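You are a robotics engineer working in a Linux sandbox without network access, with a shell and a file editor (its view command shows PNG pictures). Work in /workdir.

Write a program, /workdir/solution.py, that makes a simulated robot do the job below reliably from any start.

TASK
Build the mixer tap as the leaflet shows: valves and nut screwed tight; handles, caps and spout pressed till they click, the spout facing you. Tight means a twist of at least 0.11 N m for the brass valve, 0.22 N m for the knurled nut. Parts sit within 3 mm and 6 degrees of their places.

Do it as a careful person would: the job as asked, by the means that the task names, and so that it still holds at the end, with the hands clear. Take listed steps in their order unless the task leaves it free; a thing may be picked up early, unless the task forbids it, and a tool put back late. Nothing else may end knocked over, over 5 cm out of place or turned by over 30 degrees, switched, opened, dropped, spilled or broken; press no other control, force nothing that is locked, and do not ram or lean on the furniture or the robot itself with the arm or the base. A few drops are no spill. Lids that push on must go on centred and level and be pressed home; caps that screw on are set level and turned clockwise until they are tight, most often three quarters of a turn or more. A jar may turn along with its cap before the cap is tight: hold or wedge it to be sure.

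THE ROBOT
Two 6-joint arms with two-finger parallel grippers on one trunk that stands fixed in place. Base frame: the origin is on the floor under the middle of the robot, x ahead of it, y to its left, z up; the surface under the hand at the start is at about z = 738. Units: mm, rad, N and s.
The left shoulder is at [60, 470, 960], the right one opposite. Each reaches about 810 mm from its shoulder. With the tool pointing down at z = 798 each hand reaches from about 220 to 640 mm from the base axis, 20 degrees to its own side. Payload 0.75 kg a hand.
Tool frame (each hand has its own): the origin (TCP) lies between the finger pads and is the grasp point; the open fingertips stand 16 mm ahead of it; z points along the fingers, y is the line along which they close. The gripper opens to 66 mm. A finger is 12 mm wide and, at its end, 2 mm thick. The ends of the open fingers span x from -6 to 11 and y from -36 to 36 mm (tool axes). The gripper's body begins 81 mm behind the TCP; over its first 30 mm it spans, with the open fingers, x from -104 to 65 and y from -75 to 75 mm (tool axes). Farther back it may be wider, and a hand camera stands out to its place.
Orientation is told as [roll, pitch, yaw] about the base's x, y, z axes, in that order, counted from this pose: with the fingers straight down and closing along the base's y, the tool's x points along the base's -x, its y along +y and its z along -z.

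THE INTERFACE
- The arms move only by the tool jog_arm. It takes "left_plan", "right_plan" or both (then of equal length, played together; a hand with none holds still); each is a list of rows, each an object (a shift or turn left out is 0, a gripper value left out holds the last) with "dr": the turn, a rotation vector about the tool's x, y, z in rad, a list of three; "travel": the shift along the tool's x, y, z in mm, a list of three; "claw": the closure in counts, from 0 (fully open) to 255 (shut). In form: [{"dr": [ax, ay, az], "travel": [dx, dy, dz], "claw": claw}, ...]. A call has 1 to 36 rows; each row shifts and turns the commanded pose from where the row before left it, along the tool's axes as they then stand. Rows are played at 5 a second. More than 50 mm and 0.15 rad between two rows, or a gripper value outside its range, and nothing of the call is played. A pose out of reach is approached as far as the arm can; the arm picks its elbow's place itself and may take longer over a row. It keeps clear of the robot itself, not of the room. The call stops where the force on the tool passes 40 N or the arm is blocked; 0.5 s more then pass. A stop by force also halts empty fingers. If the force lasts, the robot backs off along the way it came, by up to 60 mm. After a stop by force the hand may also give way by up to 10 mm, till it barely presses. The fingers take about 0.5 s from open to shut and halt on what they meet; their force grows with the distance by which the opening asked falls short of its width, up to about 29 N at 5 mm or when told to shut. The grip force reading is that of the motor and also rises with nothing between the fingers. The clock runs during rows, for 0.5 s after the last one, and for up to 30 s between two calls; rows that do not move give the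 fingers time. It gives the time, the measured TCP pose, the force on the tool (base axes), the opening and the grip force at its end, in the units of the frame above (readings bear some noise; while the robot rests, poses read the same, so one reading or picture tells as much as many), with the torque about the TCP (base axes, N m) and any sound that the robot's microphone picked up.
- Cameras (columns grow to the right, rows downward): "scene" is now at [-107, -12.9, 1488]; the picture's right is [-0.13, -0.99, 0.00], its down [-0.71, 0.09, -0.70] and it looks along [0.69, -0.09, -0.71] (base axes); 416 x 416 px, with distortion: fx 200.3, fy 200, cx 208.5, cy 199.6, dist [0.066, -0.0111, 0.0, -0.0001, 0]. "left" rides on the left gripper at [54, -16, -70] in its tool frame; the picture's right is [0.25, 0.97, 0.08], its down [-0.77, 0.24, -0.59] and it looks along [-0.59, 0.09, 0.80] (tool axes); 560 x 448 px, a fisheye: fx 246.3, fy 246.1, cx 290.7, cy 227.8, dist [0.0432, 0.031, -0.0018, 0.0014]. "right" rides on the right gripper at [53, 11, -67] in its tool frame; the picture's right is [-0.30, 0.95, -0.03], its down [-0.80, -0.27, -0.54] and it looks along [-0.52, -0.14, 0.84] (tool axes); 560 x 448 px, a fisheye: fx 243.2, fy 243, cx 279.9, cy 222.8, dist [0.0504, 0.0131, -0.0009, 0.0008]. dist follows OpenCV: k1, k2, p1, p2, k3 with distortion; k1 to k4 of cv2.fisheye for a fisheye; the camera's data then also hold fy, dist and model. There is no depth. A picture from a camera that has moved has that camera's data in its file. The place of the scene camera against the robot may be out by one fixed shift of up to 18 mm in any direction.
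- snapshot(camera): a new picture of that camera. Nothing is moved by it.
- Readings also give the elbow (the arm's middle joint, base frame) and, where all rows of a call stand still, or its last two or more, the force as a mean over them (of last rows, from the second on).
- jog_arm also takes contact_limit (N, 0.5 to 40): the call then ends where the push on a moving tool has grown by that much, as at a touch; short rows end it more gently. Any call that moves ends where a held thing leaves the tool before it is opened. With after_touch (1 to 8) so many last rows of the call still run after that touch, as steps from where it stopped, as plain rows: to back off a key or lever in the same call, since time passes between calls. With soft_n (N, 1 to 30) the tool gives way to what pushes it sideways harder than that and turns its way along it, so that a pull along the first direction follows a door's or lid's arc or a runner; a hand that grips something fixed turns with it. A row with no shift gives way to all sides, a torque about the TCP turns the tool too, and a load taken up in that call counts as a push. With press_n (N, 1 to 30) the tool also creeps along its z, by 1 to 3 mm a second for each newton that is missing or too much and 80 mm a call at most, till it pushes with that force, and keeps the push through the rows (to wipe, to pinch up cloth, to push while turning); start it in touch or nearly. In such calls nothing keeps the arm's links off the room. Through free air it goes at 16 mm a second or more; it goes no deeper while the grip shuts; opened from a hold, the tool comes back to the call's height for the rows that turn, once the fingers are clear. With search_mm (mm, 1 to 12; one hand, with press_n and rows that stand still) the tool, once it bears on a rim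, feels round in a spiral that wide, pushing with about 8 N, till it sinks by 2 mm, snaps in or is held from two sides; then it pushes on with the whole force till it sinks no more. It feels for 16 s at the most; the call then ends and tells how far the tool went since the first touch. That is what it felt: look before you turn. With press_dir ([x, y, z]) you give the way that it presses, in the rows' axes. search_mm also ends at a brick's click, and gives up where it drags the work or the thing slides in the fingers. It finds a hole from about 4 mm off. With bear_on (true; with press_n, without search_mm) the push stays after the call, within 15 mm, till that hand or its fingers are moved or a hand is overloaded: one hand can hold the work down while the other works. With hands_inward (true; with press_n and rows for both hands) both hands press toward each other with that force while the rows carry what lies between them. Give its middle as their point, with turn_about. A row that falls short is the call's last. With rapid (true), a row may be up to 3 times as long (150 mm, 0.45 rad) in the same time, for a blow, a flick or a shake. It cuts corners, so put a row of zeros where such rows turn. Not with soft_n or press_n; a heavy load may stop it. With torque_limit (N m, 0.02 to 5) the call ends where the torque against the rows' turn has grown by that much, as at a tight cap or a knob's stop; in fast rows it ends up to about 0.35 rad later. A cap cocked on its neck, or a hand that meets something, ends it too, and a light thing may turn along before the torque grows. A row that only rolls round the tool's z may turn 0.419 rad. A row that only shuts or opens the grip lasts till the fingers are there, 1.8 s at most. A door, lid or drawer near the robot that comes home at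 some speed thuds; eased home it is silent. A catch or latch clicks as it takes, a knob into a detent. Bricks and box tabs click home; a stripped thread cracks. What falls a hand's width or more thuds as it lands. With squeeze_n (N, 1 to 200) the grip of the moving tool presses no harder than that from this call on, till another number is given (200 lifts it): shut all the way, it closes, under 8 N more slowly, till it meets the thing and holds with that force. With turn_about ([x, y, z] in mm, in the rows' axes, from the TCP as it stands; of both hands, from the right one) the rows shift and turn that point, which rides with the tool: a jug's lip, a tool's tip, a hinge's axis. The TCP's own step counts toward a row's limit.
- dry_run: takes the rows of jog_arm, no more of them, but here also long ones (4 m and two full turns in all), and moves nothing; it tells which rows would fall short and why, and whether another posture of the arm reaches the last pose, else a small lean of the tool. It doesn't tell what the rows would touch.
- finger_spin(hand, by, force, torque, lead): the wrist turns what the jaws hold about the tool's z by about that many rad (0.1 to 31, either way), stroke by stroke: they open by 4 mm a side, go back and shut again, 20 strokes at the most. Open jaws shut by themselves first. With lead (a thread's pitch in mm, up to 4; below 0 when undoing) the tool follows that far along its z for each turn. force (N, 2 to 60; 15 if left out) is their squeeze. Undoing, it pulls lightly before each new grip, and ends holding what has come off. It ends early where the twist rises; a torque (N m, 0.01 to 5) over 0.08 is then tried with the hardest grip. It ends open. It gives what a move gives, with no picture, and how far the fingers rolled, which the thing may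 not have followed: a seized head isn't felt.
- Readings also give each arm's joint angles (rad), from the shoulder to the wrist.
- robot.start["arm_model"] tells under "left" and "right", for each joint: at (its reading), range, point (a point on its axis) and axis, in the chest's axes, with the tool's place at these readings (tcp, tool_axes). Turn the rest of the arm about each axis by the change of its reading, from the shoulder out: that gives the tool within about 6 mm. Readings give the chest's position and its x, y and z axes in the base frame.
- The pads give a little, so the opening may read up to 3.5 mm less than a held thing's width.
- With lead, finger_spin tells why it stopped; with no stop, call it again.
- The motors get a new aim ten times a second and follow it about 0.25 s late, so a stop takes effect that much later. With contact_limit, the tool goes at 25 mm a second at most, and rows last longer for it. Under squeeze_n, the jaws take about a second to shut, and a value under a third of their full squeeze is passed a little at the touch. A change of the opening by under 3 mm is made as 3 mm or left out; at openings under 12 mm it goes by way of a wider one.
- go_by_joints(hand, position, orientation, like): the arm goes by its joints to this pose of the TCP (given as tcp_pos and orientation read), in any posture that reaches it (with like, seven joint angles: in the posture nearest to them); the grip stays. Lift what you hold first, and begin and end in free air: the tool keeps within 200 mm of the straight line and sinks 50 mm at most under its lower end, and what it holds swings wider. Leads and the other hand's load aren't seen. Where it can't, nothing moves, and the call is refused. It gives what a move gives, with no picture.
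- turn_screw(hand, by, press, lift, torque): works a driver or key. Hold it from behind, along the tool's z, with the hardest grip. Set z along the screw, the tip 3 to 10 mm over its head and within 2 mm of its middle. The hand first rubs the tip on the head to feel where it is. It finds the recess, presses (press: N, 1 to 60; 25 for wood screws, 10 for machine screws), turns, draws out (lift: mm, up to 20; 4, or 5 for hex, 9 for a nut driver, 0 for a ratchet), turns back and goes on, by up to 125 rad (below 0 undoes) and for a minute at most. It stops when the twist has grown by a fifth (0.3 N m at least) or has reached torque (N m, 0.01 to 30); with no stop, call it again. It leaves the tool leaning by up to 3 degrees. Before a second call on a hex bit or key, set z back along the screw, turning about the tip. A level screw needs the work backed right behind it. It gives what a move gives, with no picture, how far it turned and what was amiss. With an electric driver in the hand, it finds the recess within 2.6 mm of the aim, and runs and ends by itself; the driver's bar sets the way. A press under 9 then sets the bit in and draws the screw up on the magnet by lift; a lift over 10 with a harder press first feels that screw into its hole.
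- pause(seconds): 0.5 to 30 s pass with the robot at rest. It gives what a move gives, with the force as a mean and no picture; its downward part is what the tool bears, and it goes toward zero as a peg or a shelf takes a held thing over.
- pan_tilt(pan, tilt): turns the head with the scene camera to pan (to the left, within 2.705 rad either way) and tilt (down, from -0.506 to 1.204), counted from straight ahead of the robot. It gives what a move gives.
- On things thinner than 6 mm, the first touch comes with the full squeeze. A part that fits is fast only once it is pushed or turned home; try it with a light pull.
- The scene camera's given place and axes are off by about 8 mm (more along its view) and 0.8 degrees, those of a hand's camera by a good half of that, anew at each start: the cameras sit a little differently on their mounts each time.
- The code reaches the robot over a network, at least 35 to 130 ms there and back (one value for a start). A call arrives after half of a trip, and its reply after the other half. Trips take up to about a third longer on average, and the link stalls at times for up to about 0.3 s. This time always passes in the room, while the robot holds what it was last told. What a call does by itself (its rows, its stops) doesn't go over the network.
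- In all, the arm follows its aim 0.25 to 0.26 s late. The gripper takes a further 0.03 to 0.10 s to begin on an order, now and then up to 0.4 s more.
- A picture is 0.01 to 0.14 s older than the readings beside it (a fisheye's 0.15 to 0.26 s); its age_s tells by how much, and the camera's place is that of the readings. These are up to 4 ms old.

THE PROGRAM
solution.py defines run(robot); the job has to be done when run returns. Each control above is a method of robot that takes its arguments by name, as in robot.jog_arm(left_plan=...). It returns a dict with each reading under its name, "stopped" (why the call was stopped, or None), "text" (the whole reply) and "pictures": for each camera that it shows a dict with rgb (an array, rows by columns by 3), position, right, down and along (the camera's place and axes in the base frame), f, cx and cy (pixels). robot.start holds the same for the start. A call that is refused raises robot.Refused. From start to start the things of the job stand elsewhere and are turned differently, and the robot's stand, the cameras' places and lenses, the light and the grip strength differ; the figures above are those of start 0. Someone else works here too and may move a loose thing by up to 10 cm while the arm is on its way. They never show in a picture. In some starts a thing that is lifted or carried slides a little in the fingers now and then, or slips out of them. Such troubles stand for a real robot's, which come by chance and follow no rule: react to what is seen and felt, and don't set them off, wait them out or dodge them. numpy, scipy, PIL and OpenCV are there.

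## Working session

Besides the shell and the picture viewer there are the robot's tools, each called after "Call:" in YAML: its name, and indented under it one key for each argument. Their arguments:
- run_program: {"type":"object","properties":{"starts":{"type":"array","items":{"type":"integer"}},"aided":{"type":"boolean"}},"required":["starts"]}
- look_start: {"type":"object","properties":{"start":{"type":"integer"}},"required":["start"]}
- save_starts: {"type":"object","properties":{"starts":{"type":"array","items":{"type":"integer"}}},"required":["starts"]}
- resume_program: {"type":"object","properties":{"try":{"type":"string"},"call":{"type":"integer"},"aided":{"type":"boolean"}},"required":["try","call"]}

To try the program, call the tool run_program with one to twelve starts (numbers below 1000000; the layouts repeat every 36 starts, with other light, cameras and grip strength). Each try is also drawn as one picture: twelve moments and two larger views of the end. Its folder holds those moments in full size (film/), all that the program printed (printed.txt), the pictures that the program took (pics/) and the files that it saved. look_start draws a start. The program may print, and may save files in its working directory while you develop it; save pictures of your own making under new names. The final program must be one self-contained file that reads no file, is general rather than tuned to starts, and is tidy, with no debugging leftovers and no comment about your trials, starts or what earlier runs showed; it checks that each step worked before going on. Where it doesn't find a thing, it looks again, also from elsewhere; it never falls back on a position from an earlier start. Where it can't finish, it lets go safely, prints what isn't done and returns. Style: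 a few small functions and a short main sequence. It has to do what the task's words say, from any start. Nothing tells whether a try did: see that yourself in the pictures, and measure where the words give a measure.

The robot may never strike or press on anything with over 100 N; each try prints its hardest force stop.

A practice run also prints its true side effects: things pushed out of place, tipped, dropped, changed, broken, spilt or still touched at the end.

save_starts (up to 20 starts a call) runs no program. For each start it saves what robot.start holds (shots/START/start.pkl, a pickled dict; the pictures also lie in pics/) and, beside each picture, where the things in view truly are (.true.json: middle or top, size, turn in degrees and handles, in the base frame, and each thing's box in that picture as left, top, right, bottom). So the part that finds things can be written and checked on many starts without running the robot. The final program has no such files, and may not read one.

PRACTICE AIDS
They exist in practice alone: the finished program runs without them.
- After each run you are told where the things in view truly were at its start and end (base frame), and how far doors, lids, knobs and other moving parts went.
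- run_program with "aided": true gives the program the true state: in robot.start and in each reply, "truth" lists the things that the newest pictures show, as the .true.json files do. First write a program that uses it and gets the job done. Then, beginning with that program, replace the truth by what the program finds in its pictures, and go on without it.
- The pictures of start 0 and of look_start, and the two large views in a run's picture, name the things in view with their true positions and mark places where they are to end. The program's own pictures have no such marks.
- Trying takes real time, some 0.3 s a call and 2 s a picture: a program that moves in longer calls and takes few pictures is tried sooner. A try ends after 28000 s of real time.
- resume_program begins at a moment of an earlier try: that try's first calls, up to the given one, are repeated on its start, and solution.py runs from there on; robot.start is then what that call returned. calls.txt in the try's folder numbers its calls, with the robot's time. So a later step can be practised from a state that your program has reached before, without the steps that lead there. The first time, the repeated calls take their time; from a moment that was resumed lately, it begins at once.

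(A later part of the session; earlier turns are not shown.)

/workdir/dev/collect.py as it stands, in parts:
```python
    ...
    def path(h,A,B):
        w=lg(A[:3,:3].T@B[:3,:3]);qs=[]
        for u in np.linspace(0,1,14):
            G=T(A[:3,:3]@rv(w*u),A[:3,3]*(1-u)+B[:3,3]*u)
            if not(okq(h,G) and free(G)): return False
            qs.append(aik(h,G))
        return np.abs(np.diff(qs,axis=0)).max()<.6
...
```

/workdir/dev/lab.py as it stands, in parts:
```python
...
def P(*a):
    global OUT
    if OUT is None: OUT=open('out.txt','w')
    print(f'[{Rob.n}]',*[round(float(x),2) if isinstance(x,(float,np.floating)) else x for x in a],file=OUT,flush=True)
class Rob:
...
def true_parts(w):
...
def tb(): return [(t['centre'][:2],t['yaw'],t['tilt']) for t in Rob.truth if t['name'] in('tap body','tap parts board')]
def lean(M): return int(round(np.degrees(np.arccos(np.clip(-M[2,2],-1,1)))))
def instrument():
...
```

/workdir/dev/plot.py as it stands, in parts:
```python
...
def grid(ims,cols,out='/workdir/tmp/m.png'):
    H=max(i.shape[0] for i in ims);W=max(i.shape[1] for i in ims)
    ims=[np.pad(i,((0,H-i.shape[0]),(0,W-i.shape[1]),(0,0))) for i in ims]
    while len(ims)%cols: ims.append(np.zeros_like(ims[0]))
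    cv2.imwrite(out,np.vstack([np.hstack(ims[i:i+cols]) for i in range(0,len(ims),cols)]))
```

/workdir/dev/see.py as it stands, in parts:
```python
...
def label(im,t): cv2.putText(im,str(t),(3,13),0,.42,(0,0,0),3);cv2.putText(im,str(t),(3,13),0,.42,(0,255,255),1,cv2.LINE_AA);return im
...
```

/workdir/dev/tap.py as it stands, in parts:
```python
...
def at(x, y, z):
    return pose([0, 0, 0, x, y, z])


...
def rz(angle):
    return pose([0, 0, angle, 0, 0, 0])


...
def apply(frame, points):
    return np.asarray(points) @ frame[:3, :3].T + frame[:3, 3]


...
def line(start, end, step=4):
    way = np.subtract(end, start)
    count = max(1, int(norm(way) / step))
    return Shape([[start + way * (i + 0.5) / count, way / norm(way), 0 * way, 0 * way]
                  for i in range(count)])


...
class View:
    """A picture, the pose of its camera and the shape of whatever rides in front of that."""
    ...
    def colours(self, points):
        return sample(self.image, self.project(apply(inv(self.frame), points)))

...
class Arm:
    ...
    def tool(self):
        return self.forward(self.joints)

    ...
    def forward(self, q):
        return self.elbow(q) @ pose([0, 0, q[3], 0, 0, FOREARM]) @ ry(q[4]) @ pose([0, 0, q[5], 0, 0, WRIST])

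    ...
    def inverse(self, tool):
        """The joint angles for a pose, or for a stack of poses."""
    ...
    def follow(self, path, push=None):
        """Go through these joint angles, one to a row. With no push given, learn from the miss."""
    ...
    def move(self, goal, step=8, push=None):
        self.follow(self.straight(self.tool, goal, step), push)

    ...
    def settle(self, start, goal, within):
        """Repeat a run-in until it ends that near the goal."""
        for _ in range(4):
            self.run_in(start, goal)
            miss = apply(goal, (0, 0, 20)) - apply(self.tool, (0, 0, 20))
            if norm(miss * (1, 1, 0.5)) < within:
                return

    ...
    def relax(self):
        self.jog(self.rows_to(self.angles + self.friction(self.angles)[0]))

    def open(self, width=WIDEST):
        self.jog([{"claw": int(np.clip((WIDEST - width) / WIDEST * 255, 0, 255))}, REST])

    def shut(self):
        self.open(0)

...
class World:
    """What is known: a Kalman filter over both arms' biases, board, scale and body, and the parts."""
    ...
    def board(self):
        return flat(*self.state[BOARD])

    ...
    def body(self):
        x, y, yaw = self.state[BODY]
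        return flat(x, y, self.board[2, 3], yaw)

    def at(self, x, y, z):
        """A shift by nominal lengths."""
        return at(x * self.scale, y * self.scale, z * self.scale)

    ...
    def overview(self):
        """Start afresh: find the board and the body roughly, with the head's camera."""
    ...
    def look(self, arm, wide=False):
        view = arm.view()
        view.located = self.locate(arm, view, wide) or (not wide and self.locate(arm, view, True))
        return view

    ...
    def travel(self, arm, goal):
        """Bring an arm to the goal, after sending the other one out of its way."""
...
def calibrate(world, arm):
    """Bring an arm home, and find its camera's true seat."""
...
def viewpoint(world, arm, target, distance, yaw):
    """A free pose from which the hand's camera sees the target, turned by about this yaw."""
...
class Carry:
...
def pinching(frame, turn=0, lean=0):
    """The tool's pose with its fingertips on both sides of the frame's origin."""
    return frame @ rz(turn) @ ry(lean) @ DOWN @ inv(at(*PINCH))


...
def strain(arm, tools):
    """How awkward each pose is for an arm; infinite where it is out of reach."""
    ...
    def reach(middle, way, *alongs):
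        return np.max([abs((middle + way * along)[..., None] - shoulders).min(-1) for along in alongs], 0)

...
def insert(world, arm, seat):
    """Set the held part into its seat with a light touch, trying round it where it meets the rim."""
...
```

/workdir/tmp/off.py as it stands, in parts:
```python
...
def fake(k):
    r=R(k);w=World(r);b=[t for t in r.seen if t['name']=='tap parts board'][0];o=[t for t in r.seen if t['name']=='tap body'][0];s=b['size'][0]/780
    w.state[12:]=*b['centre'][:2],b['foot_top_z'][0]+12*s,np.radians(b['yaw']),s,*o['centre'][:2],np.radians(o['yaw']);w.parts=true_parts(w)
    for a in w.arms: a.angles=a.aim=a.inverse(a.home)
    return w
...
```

```bash
cd /workdir; for s in 32 1 21; do grep -v -e refit -e calib -e hold -e '==' -e pick -e got -e lower -e relay -e walk -e 'lift -5' -e 'lift -10' runs/024_start$s/out.txt | sed 's/\.0\([],]\)/\1/g' | cut -c1-150 | head -42; echo; done
```

```text
[30] [([579, -61], 97, 0), ([520, -38], -88, 0)]
[48]    grip left h 35.72 turn -0.0 lean 50 from 276.27 by 5.73 to [567.4 -73.1]
[58]    lift -14 [  8.6  -6.1 -20.9] [-0.1 -0.  -0.3]
[59]    >> jog_arm stopped in row 4 (left hand): the arm was blocked
[60]    piece [-12.7   8.    0.2] [17.9  4.1  0. ] [([575, -59], 99, 0), ([519, -38], -87, 0)]
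[61]    >> jog_arm stopped in row 4 (left hand): the arm was blocked
[62]    piece [-3.6  1.8 -0.6] [20.9  7.3  0.3] [([573, -59], 100, 0), ([519, -38], -87, 0)]
[67] swung [573.8 -70.5] -80.59 [([572, -59], 100, 0), ([519, -38], -87, 0)]
[68]    grip right h 35.54 turn 180.0 lean 30 from -80.59 by -40.11 to [482.8 -53.4]
[81]    lift -14 [  3.9   2.8 -18.4] [1.4 0.6 2.5]
[83]    piece [ 27.9   9.6 -11.3] [10.4 -1.8  0.1] [([559, -64], 96, 0), ([511, -39], -88, 0)]
[85]    piece [ 20.8   5.  -11.3] [ 9.1 -1.5  0.3] [([535, -63], 91, 0), ([492, -35], -91, 0)]
[87]    piece [ 16.3   2.4 -11.6] [10.6 -2.4  0.6] [([514, -60], 86, 0), ([477, -30], -93, 0)]
[89]    piece [ 13.4   1.3 -13.4] [11.6 -4.4  0.9] [([494, -55], 79, 0), ([465, -24], -95, 0)]
[91]    piece [ 10.2   2.1 -14.4] [7.3 1.5 1.1] [([470, -39], 73, 0), ([448, -8], -98, 0)]
[93]    piece [ 10.5   0.8 -14.4] [10.3 -1.   0.9] [([467, -37], 71, 0), ([447, -8], -98, 0)]
[98]    locate failed 0.45 [(222, 0.25), (372, 0.58)]
[98] !! the tap is not where it was

[30] [([393, -131], 128, 0), ([477, -124], -89, 0)]
[30]    grip right h 34.87 turn 180.0 lean 0 from 127.72 by 17.19 to [ 417.1 -102.5]
[39]    lift -14 [ -1.1  -0.4 -13.7] [ 0.1 -0.2  0.5]
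[41]    piece [ -9.3  -9.5 -13.5] [ 3.9 -0.7 10.2] [([409, -121], 137, 3), ([477, -124], -89, 0)]
[43]    piece [ -8.5 -10.6 -12.9] [ 7.3 -3.1 11.2] [([423, -112], 145, 3), ([477, -124], -89, 0)]
[45]    piece [ -9.1 -12.3 -12.4] [ 9.3 -4.3 11.5] [([432, -104], 150, 4), ([477, -124], -89, 0)]
[45]    relax from [ -9.1 -12.3 -12.4] 0.8 52.1
[50] swung [ 430.3 -105.7] 149.44 [([434, -105], 150, 0), ([477, -124], -89, 0)]
[51]    grip right h 34.87 turn 180.0 lean 0 from 149.44 by 34.38 to [ 411.8 -183.4]
[60]    lift -14 [ -5.3  -7.7 -15.5] [2.6 2.1 3.2]
[62]    piece [  5.1  14.6 -13.4] [-2.1  8.2  0.9] [([423, -114], 157, 0), ([477, -124], -89, 0)]
[64]    piece [ -1.1  13.2 -14.3] [-7.8 10.3 -0.9] [([412, -129], 166, 1), ([477, -124], -89, 0)]
[66]    piece [ -0.6  10.5 -16.4] [-5.3  8.8 -0.5] [([411, -147], 175, 1), ([477, -124], -89, 0)]
[68]    piece [  1.2   9.5 -16.9] [-4.4  7.3  0.7] [([411, -167], -176, 0), ([477, -124], -88, 0)]
[70]    piece [ -2.3   7.1 -17. ] [-4.1  7.8  1.2] [([412, -179], -171, 0), ([477, -124], -88, 0)]
[70]    relax from [ -2.3   7.1 -17. ] 0.35 52.1
[75] swung [ 405.6 -179.7] -170.27 [([411, -179], -170, 1), ([477, -124], -88, 0)]
[76]    grip right h 34.89 turn 180.0 lean 0 from -170.27 by -5.73 to [ 404.  -166.3]
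[85]    lift -14 [ -2.    0.6 -13.6] [-0.1  0.9  0.9]
[87]    piece [ -2.8  -5.8 -13.5] [5.7 0.7 6.2] [([416, -164], -178, 1), ([477, -124], -88, 0)]
[89]    piece [ -1.5  -7.5 -13.8] [ 7.3 -0.3  6.6] [([417, -160], -180, 1), ([477, -124], -88, 0)]
[94] swung [ 410.  -161.9] -179.23 [([416, -161], -179, 1), ([477, -124], -88, 0)]
[95]    grip right h 34.9 turn 180.0 lean 0 from -179.23 by 17.19 to [ 403.4 -122.1]
[104]    lift -14 [ -3.3  -0.9 -17. ] [1.8 2.  4. ]
[106]    piece [-13.4  -9.5 -13. ] [ 2.3  1.8 10.8] [([417, -142], -171, 4), ([477, -124], -88, 0)]
[108]    piece [-12.3 -11.5 -13.7] [ 3.2  1.8 10.6] [([414, -125], -164, 4), ([477, -124], -88, 0)]
[110]    piece [-12.1 -12.4 -13.9] [ 2.8  1.3 11.2] [([410, -114], -159, 4), ([477, -124], -88, 0)]
[110]    relax from [-12.1 -12.4 -13.9] 0.14 52.4
[115] swung [ 408.3 -114.3] -158.83 [([412, -114], -159, 1), ([477, -124], -88, 0)]
[116]    grip right h 34.91 turn 180.0 lean 0 from -158.83 by 11.46 to [ 420.5 -138.3]
[125]    lift -14 [ -6.3  -6.7 -13.7] [-0.   0.1  0.5]
[127]    piece [  4.4   9.5 -17.8] [0.4 4.9 1.6] [([421, -127], -154, 0), ([487, -130], -87, 0)]
[129]    piece [  4.1   9.7 -18.2] [3.6 5.9 1.9] [([434, -143], -149, 0), ([504, -137], -84, 0)]
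[129]    relax from [  4.1   9.7 -18.2] -0.63 52.4
[134] swung [ 428.9 -143.3] -148.63 [([434, -143], -149, 1), ([504, -137], -84, 0)]
[135]    grip right h 34.94 turn 180.0 lean 0 from -148.63 by 17.19 to [ 454.8 -174.2]
[144]    lift -14 [ -1.5  -1.  -15.9] [-0.2 -0.   0.5]
[146]    piece [  3.    8.7 -18. ] [-0.5  7.   1. ] [([446, -154], -145, 0), ([518, -142], -82, 0)]
[148]    piece [ -8.3   0.4 -14. ] [-1.   3.9  2.5] [([460, -172], -139, 0), ([534, -150], -80, 0)]
[150]    piece [ -8.2  -4.9 -12. ] [3.7 0.2 6.2] [([472, -181], -132, 1), ([536, -150], -79, 0)]
[155] swung [ 468.2 -182.3] -131.72 [([472, -182], -132, 0), ([536, -150], -79, 0)]
[156]    grip right h 34.95 turn 180.0 lean 10 from -131.72 by 17.19 to [ 434.4 -160.2]

[30] [([508, 55], -4, 0), ([532, 28], -91, 0)]
[47]    grip left h 35.64 turn -0.0 lean 0 from 355.0 by -17.19 to [520.5  94.3]
[57]    lift -14 [  5.4  -6.7 -12.4] [-0.1 -0.8  0.1]
[59]    piece [  9.9 -18.8 -10. ] [ -5.3 -12.9  -0.7] [([506, 64], -9, 0), ([531, 30], -91, 0)]
[61]    piece [  9.4 -15.9 -10.8] [ -5.  -12.6  -1.1] [([512, 84], -14, 0), ([537, 40], -92, 0)]
[63]    piece [  3.8 -14.7 -11.2] [ -9.2 -14.2  -1.4] [([513, 94], -19, 0), ([537, 43], -92, 0)]
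[63]    relax from [  3.8 -14.7 -11.2] 0.36 54.3
[68] swung [511.9  90.4] -19.05 [([513, 94], -19, 0), ([537, 43], -92, 0)]
[69]    grip left h 58.37 turn -165.0 lean 40 from -19.05 by -22.92 to [484.7  44.1]
[78]    lift -14 [  4.6  -6.4 -11.5] [ 0.1 -0.3 -0.1]
[80]    piece [  7.   -4.8 -18.4] [3.3 1.1 1.5] [([509, 78], -26, 0), ([538, 42], -92, 0)]
[82]    piece [ 13.1  -4.  -10.4] [14.4 12.   0.7] [([508, 69], -30, 0), ([538, 40], -92, 0)]
[84]    piece [ 23.3 -12.4 -11.9] [21.8 15.8 -0.4] [([501, 57], -36, 0), ([536, 37], -92, 0)]
[85]    >> jog_arm stopped in row 3 (left hand): the arm was blocked
[86]    piece [-0.1  0.4 -3.5] [22.5 15.4 -0.4] [([497, 52], -38, 0), ([535, 36], -92, 0)]
[91] swung [497.9  47.6] -38.37 [([497, 52], -38, 0), ([535, 36], -92, 0)]
[92]    grip left h 35.53 turn -0.0 lean 0 from -38.37 by -11.46 to [516.7  67. ]
[101]    lift -14 [ -0.9  -0.4 -16.1] [ 0.5 -0.8  1.6]
[103]    piece [ -4.3   2.9 -18.6] [ 1.8 -4.7  2. ] [([511, 60], -45, 0), ([535, 36], -92, 0)]
[105]    piece [ -5.7   2.3 -14.5] [ 2.9 -8.3  9.2] [([525, 68], -52, 2), ([535, 36], -92, 0)]
[110] swung [523.5  65.3] -52.53 [([523, 69], -52, 0), ([535, 36], -92, 0)]
[111]    grip left h 35.51 turn 180.0 lean 30 from -52.53 by -40.11 to [435.2  37.6]
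[120]    lift -14 [ 3.3 -0.5 -5.6] [ 0.1 -0.2  0. ]
[121]    >> jog_arm stopped in row 5 (left hand): the arm was blocked
[122]    piece [-3.4  1.  -4.9] [22.8 14.6  0. ] [([522, 68], -53, 0), ([535, 36], -92, 0)]
[123]    >> jog_arm stopped in row 5 (left hand): the arm was blocked
[124]    piece [-5.5 -0.2  1.9] [31.5 16.3 -0.5] [([508, 60], -57, 0), ([523, 28], -94, 0)]
[125]    >> jog_arm stopped in row 5 (left hand): the arm was blocked
[126]    piece [-5.1  2.9 -0.8] [45.6 19.8 -1.1] [([497, 58], -60, 0), ([515, 27], -95, 0)]
[127]    >> jog_arm stopped in row 5 (left hand): the arm was blocked
[128]    piece [-12.5   8.3   0.4] [45.2 14.8 -1.5] [([473, 53], -65, 0), ([493, 21], -98, 0)]
[129]    >> jog_arm stopped in row 5 (left hand): the arm was blocked
[130]    piece [-12.7   7.7   0.2] [40.5  8.5 -2.2] [([447, 51], -71, 0), ([471, 18], -101, 0)]
[131]    >> jog_arm stopped in row 4 (left hand): the arm was blocked
[132]    piece [-2.4 -1.2 -0.3] [26.   5.9 -2.7] [([430, 51], -76, 0), ([457, 18], -103, 0)]
[137]    locate failed 0.33 [(182, 0.35), (415, 0.33)]
[137] !! the tap is not where it was
```

```bash
cd /workdir
cat > solution.py <<'E'
import sys;sys.path.insert(0,'/workdir/dev')
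from lab import *
def run(robot):
    instrument();w=World(Rob(robot))
    for a in w.arms: calibrate(w,a)
    w.overview()
    for a in w.arms:
        for x,y in ((90,0),(200,-130),(190,120)):
            T=viewpoint(w,a,apply(w.board,(-a.sign*x,y,0)),190,0);w.travel(a,T);w.look(a,True)
    w.parts=true_parts(w);P(tb())
    poses=[w.body@rz(-x) for x in np.linspace(0,.45,10)]+[w.body@rz(-x) for x in np.linspace(.4,0,9)]+[at(-d,0,0)@w.body for d in np.linspace(5,45,9)]
    O=[(strain(a,np.array(poses)@g).max(),a,g) for a in w.arms for t in(0,pi) for l in np.radians(np.arange(-50,51,10)) for g in [pinching(w.at(0,0,33),t,l)]]
    c,a,g=min(O,key=lambda o:o[0]);P(a.side,c,lean(g))
    w.travel(a,w.body@g@at(0,0,-75));w.look(a);a.settle(w.body@g@at(0,0,-45),w.body@g@at(0,0,-28),2);a.move(w.body@g,5);a.shut()
    g=inv(w.body)@a.tool;path=[a.inverse(p@g) for p in poses]
    for p in (-8,-14,-18): a.follow(path[:1],p);P('   lift',p,a.force,(a.tool-a.forward(path[0]))[:3,3],a.width)
    for i in range(1,len(path),3):
        a.follow(path[i:i+3],-18);F=a.force;tw=a.twist;w.robot.snapshot(camera='scene');P('   piece',F,tw,(a.tool-a.forward(path[i:i+3][-1]))[:3,3],tb())
    a.relax();a.open();a.move(a.tool@at(0,0,-80))
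E
```

```text
(no output)
```

Call:
run_program:
  starts: [1,21,30,7]
  aided: true

```text
start 1: the program ran to its end; ended at 85 s after 61 calls; force stops 0; side effects: none; picture: runs/025_start1/film.png
truly, at the start (base frame, mm): tap body middle [393.0, -131.0, 785.0], turned 128.0 degrees; trim ring middle [380.0, 58.0, 756.0], turned -89.0 degrees; valve cover middle [540.0, 59.0, 757.0], turned 153.0 degrees; trim ring middle [389.0, -311.0, 756.0], turned -89.0 degrees; valve cover middle [352.0, -363.0, 757.0], turned -96.0 degrees; nylon bush middle [537.0, 216.0, 757.0], turned 2.0 degrees; brass valve middle [540.0, -10.0, 754.0], turned -154.0 degrees; cross handle middle [547.0, 131.0, 756.0], turned 63.0 degrees; red cap middle [378.0, 135.0, 758.0], turned -89.0 degrees; brass valve middle [453.0, -374.0, 754.0], turned 83.0 degrees; cross handle middle [589.0, -94.0, 756.0], turned 22.0 degrees; blue cap middle [391.0, -388.0, 758.0], turned -89.0 degrees; knurled nut middle [413.0, 223.0, 756.0], turned -148.0 degrees; curved spout middle [455.0, -459.0, 835.0], turned -88.0 degrees; tap parts board middle [477.0, -124.0, 752.0], turned -89.0 degrees
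truly, at the end (base frame, mm): tap body middle [366.0, -132.0, 785.0], turned 127.0 degrees; trim ring middle [377.0, 58.0, 756.0], turned -89.0 degrees; valve cover middle [538.0, 60.0, 757.0], turned 153.0 degrees; trim ring middle [387.0, -310.0, 756.0], turned -89.0 degrees; valve cover middle [349.0, -363.0, 757.0], turned -96.0 degrees; nylon bush middle [535.0, 216.0, 757.0], turned 2.0 degrees; brass valve middle [537.0, -10.0, 754.0], turned -154.0 degrees; cross handle middle [544.0, 131.0, 756.0], turned 63.0 degrees; red cap middle [375.0, 135.0, 758.0], turned -89.0 degrees; brass valve middle [450.0, -374.0, 754.0], turned 83.0 degrees; cross handle middle [586.0, -94.0, 756.0], turned 22.0 degrees; knurled nut middle [410.0, 223.0, 756.0], turned -148.0 degrees; curved spout middle [452.0, -459.0, 835.0], turned -89.0 degrees; tap parts board middle [474.0, -124.0, 752.0], turned -89.0 degrees; tap leaflet middle [792.0, -136.0, 865.0], turned -87.0 degrees; blue tray middle [556.0, 650.0, 751.0], turned -87.0 degrees

start 21: the program ran to its end; ended at 85 s after 61 calls; force stops 0; side effects: none; picture: runs/025_start21/film.png
truly, at the start (base frame, mm): tap body middle [508.0, 55.0, 791.0], turned -4.0 degrees; trim ring middle [447.0, 216.0, 761.0], turned -52.0 degrees; valve cover middle [635.0, 179.0, 763.0], turned 95.0 degrees; trim ring middle [436.0, -159.0, 761.0], turned -91.0 degrees; valve cover middle [432.0, -64.0, 763.0], turned 139.0 degrees; nylon bush middle [473.0, 401.0, 763.0], turned 141.0 degrees; brass valve middle [576.0, 234.0, 760.0], turned -35.0 degrees; cross handle middle [628.0, 383.0, 761.0], turned 78.0 degrees; red cap middle [441.0, 295.0, 764.0], turned 8.0 degrees; brass valve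 middle [514.0, -231.0, 760.0], turned 152.0 degrees; cross handle middle [646.0, -266.0, 761.0], turned -69.0 degrees; blue cap middle [435.0, -238.0, 764.0], turned -91.0 degrees; knurled nut middle [527.0, 393.0, 761.0], turned -37.0 degrees; curved spout middle [498.0, -313.0, 842.0], turned -91.0 degrees; tap parts board middle [532.0, 28.0, 758.0], turned -91.0 degrees
truly, at the end (base frame, mm): tap body middle [506.0, 53.0, 791.0], turned -11.0 degrees; trim ring middle [447.0, 215.0, 761.0], turned -52.0 degrees; valve cover middle [635.0, 178.0, 763.0], turned 95.0 degrees; trim ring middle [436.0, -160.0, 761.0], turned -91.0 degrees; valve cover middle [432.0, -64.0, 763.0], turned 139.0 degrees; nylon bush middle [473.0, 400.0, 763.0], turned 141.0 degrees; brass valve middle [576.0, 233.0, 760.0], turned -35.0 degrees; cross handle middle [628.0, 382.0, 761.0], turned 78.0 degrees; red cap middle [441.0, 295.0, 764.0], turned 8.0 degrees; brass valve middle [513.0, -232.0, 760.0], turned 152.0 degrees; cross handle middle [646.0, -267.0, 761.0], turned -69.0 degrees; blue cap middle [435.0, -239.0, 764.0], turned -91.0 degrees; knurled nut middle [527.0, 393.0, 761.0], turned -37.0 degrees; curved spout middle [498.0, -314.0, 842.0], turned -91.0 degrees; tap parts board middle [532.0, 27.0, 758.0], turned -91.0 degrees; tap leaflet middle [863.0, -2.0, 870.0], turned -97.0 degrees

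start 30: the program ran to its end; ended at 77 s after 59 calls; force stops 0; side effects: none; picture: runs/025_start30/film.png
truly, at the start (base frame, mm): tap body middle [547.0, -82.0, 789.0], turned -169.0 degrees; trim ring middle [444.0, 92.0, 761.0], turned -97.0 degrees; valve cover middle [567.0, 107.0, 762.0], turned 85.0 degrees; trim ring middle [402.0, -261.0, 761.0], turned -97.0 degrees; valve cover middle [495.0, 247.0, 762.0], turned -109.0 degrees; nylon bush middle [618.0, 223.0, 762.0], turned -116.0 degrees; brass valve middle [499.0, -210.0, 759.0], turned -92.0 degrees; cross handle middle [558.0, 190.0, 761.0], turned -70.0 degrees; red cap middle [452.0, 167.0, 763.0], turned -97.0 degrees; brass valve middle [423.0, 13.0, 759.0], turned 134.0 degrees; cross handle middle [618.0, -374.0, 761.0], turned 92.0 degrees; blue cap middle [394.0, -335.0, 763.0], turned -97.0 degrees; knurled nut middle [381.0, -156.0, 760.0], turned 55.0 degrees; curved spout middle [445.0, -412.0, 837.0], turned -97.0 degrees; tap parts board middle [511.0, -95.0, 757.0], turned -97.0 degrees
truly, at the end (base frame, mm): tap body middle [527.0, -84.0, 789.0], turned -179.0 degrees; trim ring middle [431.0, 89.0, 761.0], turned -95.0 degrees; valve cover middle [554.0, 106.0, 762.0], turned 87.0 degrees; trim ring middle [398.0, -265.0, 761.0], turned -95.0 degrees; valve cover middle [479.0, 245.0, 762.0], turned -108.0 degrees; nylon bush middle [603.0, 223.0, 762.0], turned -115.0 degrees; brass valve middle [493.0, -212.0, 759.0], turned -91.0 degrees; cross handle middle [543.0, 190.0, 761.0], turned -68.0 degrees; red cap middle [438.0, 163.0, 763.0], turned -95.0 degrees; brass valve middle [412.0, 9.0, 759.0], turned 135.0 degrees; cross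 handle middle [616.0, -374.0, 761.0], turned 93.0 degrees; knurled nut middle [374.0, -160.0, 760.0], turned 56.0 degrees; curved spout middle [444.0, -415.0, 837.0], turned -95.0 degrees; tap parts board middle [503.0, -97.0, 757.0], turned -95.0 degrees; tap leaflet middle [802.0, -61.0, 870.0], turned -97.0 degrees

start 7: the program ran to its end; ended at 79 s after 59 calls; force stops 0; side effects: none; picture: runs/025_start7/film.png
truly, at the start (base frame, mm): tap body middle [463.0, -40.0, 792.0], turned -92.0 degrees; trim ring middle [372.0, 146.0, 763.0], turned -92.0 degrees; valve cover middle [562.0, 56.0, 765.0], turned 143.0 degrees; trim ring middle [357.0, -211.0, 763.0], turned -92.0 degrees; valve cover middle [346.0, -27.0, 765.0], turned 174.0 degrees; nylon bush middle [382.0, 268.0, 765.0], turned 124.0 degrees; brass valve middle [575.0, 111.0, 762.0], turned 102.0 degrees; cross handle middle [546.0, 289.0, 763.0], turned -100.0 degrees; red cap middle [375.0, 221.0, 766.0], turned -92.0 degrees; brass valve middle [538.0, -374.0, 762.0], turned -92.0 degrees; cross handle middle [348.0, -147.0, 763.0], turned 57.0 degrees; blue cap middle [354.0, -286.0, 766.0], turned -92.0 degrees; knurled nut middle [419.0, 375.0, 752.0], turned -107.0 degrees; curved spout middle [411.0, -359.0, 840.0], turned -92.0 degrees; tap parts board middle [454.0, -36.0, 760.0], turned -92.0 degrees
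truly, at the end (base frame, mm): tap body middle [433.0, -39.0, 792.0], turned -92.0 degrees; trim ring middle [341.0, 147.0, 763.0], turned -90.0 degrees; valve cover middle [533.0, 63.0, 765.0], turned 145.0 degrees; trim ring middle [338.0, -211.0, 763.0], turned -90.0 degrees; valve cover middle [320.0, -27.0, 765.0], turned 176.0 degrees; nylon bush middle [346.0, 268.0, 765.0], turned 126.0 degrees; brass valve middle [544.0, 119.0, 762.0], turned 104.0 degrees; cross handle middle [509.0, 296.0, 763.0], turned -98.0 degrees; red cap middle [341.0, 222.0, 766.0], turned -90.0 degrees; brass valve middle [524.0, -367.0, 762.0], turned -90.0 degrees; cross handle middle [326.0, -147.0, 763.0], turned 59.0 degrees; blue cap middle [337.0, -286.0, 766.0], turned -90.0 degrees; knurled nut middle [419.0, 375.0, 752.0], turned -107.0 degrees; curved spout middle [397.0, -357.0, 840.0], turned -91.0 degrees; tap parts board middle [428.0, -33.0, 760.0], turned -90.0 degrees; tap leaflet middle [757.0, 16.0, 873.0], turned -97.0 degrees
```

```bash
cd /workdir; for s in 1 21 30 7; do grep -v -e calib runs/025_start$s/out.txt | sed 's/\.0\([],]\)/\1/g' | cut -c1-150 | head -42; echo; done
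```

```text
[30] [([393, -131], 128, 0), ([477, -124], -89, 0)]
[30] right 0.2 0
[38]    lift -8 [ 2.5  4.4 -5.7] [-0.6  1.8  0.8] 52.1
[39]    lift -14 [-2.5  0.9 -8.6] [-0.6  1.7  0.8] 52.1
[40]    lift -18 [  0.1   3.6 -14.5] [-0.4  1.5  0.9] 52.1
[42]    piece [ -6.5  -5.1 -23.9] 0.0 [2.7 1.9 3.1] [([397, -130], 119, 1), ([477, -124], -89, 0)]
[44]    piece [ -2.5  -3.2 -23.8] 0.0 [3.2 3.3 3.1] [([398, -129], 111, 1), ([477, -124], -89, 0)]
[46]    piece [ -3.2  -3.4 -23.3] 0.0 [2.1 1.5 2.9] [([397, -130], 102, 1), ([477, -124], -89, 0)]
[48]    piece [  0.9   1.3 -24.7] -0.03 [2.8 3.2 3. ] [([397, -129], 111, 1), ([477, -124], -89, 0)]
[50]    piece [  0.5   0.6 -25.2] -0.08 [2.6 2.8 3. ] [([397, -129], 119, 1), ([477, -124], -89, 0)]
[52]    piece [  0.8   1.9 -24.5] -0.04 [3.2 3.  3. ] [([397, -129], 128, 1), ([477, -124], -89, 0)]
[54]    piece [ 16.6  10.5 -16.6] 0.01 [14.8  1.3  1.7] [([394, -131], 127, 2), ([477, -124], -89, 0)]
[56]    piece [ 17.7   7.4 -17.3] -0.14 [14.8 -0.4  2.3] [([379, -133], 127, 2), ([476, -124], -89, 0)]
[58]    piece [ 13.7   5.8 -17.2] -0.05 [15.2  0.2  2.9] [([364, -132], 127, 2), ([474, -124], -89, 0)]
[58]    relax from [ 13.7   5.8 -17.2] -0.05 52.1

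[30] [([508, 55], -4, 0), ([532, 28], -91, 0)]
[30] left 0.84 20
[38]    lift -8 [ 6.6 -8.7 -7.5] [-1.4 -2.3  0.3] 53.2
[39]    lift -14 [ -2.8   1.2 -14.4] [-1.4 -2.4  0.3] 53.2
[40]    lift -18 [  4.6  -6.  -25.2] [-1.6 -2.3  0.5] 53.2
[42]    piece [  5.3 -10.3  -3. ] 1.27 [-0.5 -2.9  0.8] [([509, 54], -4, 0), ([532, 27], -91, 0)]
[44]    piece [  8.9 -14.2  -7.5] 1.82 [ 1.1 -3.1  1.4] [([509, 54], -5, 0), ([532, 27], -91, 0)]
[45]    >> jog_arm stopped in row 5 (left hand): the arm was blocked
[46]    piece [ 1.  -2.6  0.9] 0.45 [ 3.  -3.7  2.2] [([509, 54], -5, 0), ([532, 27], -91, 0)]
[48]    piece [ -7.8   6.3 -20.7] 0.41 [ 5.4 -5.1 12.9] [([511, 53], -10, 0), ([533, 27], -91, 0)]
[50]    piece [  3.3  -1.6 -12.6] 0.15 [15.2 -8.  31.2] [([510, 52], -11, 0), ([533, 27], -91, 0)]
[51]    >> jog_arm stopped in row 5 (left hand): the held thing left the tool
[52]    piece [ 4.  -4.2  0.3] 0.01 [22.4 -9.3 50.7] [([506, 53], -11, 0), ([532, 27], -91, 0)]
[54]    piece [ 7.9 -7.9 -1.7] 0.05 [ 16.8 -14.9  63.8] [([506, 53], -11, 0), ([532, 27], -91, 0)]
[56]    piece [ 6.7 -7.1 -2.8] 0.04 [ 15.3 -16.5  60.1] [([506, 53], -11, 0), ([532, 27], -91, 0)]
[58]    piece [ 4.3 -5.7 -1.5] 0.01 [ 15.  -16.2  58.8] [([506, 53], -11, 0), ([532, 27], -91, 0)]

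[30] [([547, -82], -169, 0), ([511, -95], -97, 0)]
[30] right 2.06 30
[36]    lift -8 [-7.2 -7.3 -6.2] [ 0.1 -0.9 -0.7] 50.4
[37]    lift -14 [  3.2   4.7 -14.8] [ 0.1 -0.8 -0.7] 50.4
[38]    lift -18 [ -0.5  -0.2 -18.7] [ 0.1 -0.7 -0.7] 50.4
[40]    piece [ -6.   -7.8 -20. ] -0.02 [ 2.4  4.  13.3] [([550, -77], -178, 2), ([511, -95], -97, 0)]
[42]    piece [ -7.4 -11.2 -20. ] 0.05 [ 3.2  4.5 12.8] [([550, -77], 173, 2), ([511, -95], -97, 0)]
[44]    piece [ -7.9 -11.6 -19.9] 0.05 [ 1.3  5.4 11.1] [([548, -77], 165, 2), ([511, -95], -97, 0)]
[45]    >> jog_arm stopped in row 5 (right hand): the arm was blocked
[46]    piece [-4.2 -6.1 -3.6] 0.18 [-1.2  5.7  0.2] [([546, -76], 168, 0), ([511, -95], -97, 0)]
[47]    >> jog_arm stopped in row 5 (right hand): the arm was blocked
[48]    piece [-2.1 -2.7 -5.2] 0.07 [1.5 7.4 0.5] [([550, -75], 169, 0), ([514, -94], -96, 0)]
[49]    >> jog_arm stopped in row 5 (right hand): the arm was blocked
[50]    piece [-2.9 -2.5 -4. ] -0.24 [1.7 6.5 0.7] [([549, -76], 172, 0), ([514, -94], -96, 0)]
[51]    >> jog_arm stopped in row 5 (right hand): the arm was blocked
[52]    piece [-4.7 -3.3 -3.2] -0.4 [15.6  4.8  0.8] [([548, -77], 175, 0), ([514, -94], -96, 0)]
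[53]    >> jog_arm stopped in row 4 (right hand): the arm was blocked
[54]    piece [-4.5 -3.6 -4.2] -0.13 [24.4  0.8  1.2] [([543, -81], 179, 0), ([513, -95], -96, 0)]
[55]    >> jog_arm stopped in row 4 (right hand): the arm was blocked
[56]    piece [-14.6 -11.1   3.9] -0.17 [23.3 -2.6  1.1] [([527, -84], -179, 0), ([503, -97], -95, 0)]
[56]    relax from [-14.6 -11.1   3.9] -0.17 52.9

[30] [([463, -40], -92, 0), ([454, -36], -92, 0)]
[30] right 0.4 10
[36]    lift -8 [-9.8 -9.4 -5.1] [0.2 1.2 2. ] 50.8
[37]    lift -14 [ -3.8  -3.1 -11.6] [0.2 1.1 2.1] 50.6
[38]    lift -18 [  0.6   1.  -21.7] [1.4 2.2 2.5] 50.8
[40]    piece [13.4  9.6 -2.9] 1.06 [1.9 4.5 2.1] [([466, -37], -92, 0), ([454, -36], -92, 0)]
[42]    piece [18.3 15.7 -5.1] 1.43 [2.2 7.7 1.9] [([467, -37], -93, 0), ([455, -36], -92, 0)]
[44]    piece [20.1 18.6 -0.9] 1.8 [2.5 8.9 1.7] [([467, -37], -95, 0), ([455, -36], -93, 0)]
[46]    piece [ 7.1  8.9 -2.9] 0.15 [2.7 7.8 2.5] [([467, -37], -95, 0), ([455, -36], -93, 0)]
[48]    piece [  0.5   1.3 -19.2] 0.15 [1.9 3.2 5.6] [([466, -39], -97, 0), ([454, -36], -93, 0)]
[50]    piece [-12.4 -10.7 -20.8] -0.04 [ 4.4  3.8 12.5] [([469, -39], -92, 1), ([454, -36], -93, 0)]
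[52]    piece [ 29.1  21.7 -10.1] 0.34 [16.8  3.4  7.3] [([467, -39], -92, 1), ([454, -36], -93, 0)]
[54]    piece [ 28.1  17.9 -10.7] -0.03 [21.3 -0.6  6.8] [([457, -43], -94, 0), ([451, -36], -93, 0)]
[56]    piece [22.2 16.  -8.6] 0.46 [13.   2.8  6.8] [([433, -39], -92, 0), ([428, -33], -90, 0)]
[56]    relax from [22.2 16.  -8.6] 0.46 50.8
```

```bash
cd /workdir && export OMP_NUM_THREADS=1 OPENBLAS_NUM_THREADS=1
cat > tmp/q.py <<'E'
import sys;sys.path[:0]=['dev','tmp']
from off import *
import see
ims=[]
for k in (32,21,30,11,2,0,29,31,1,33,13,18):
    w=fake(k);v=View(w.robot.start['pictures']['scene']);z=w.board[2,3]-12
    X,Y=np.meshgrid(np.arange(850,100,-3.),np.arange(750,-750,-3.),indexing='ij')
    im=v.colours(np.stack([X,Y,0*X+z],-1))[...,::-1];im=np.clip(im*230/np.percentile(im,95),0,255).astype('u1').copy()
    for x in (200,300): cv2.line(im,(0,int((850-x)/3)),(500,int((850-x)/3)),(0,0,255),1)
    ims.append(see.label(im,k))
see.grid(ims,3)
E
python tmp/q.py; grep -h -m2 blocked runs/025_start30/printed.txt | head
```

```text
(no output)
```

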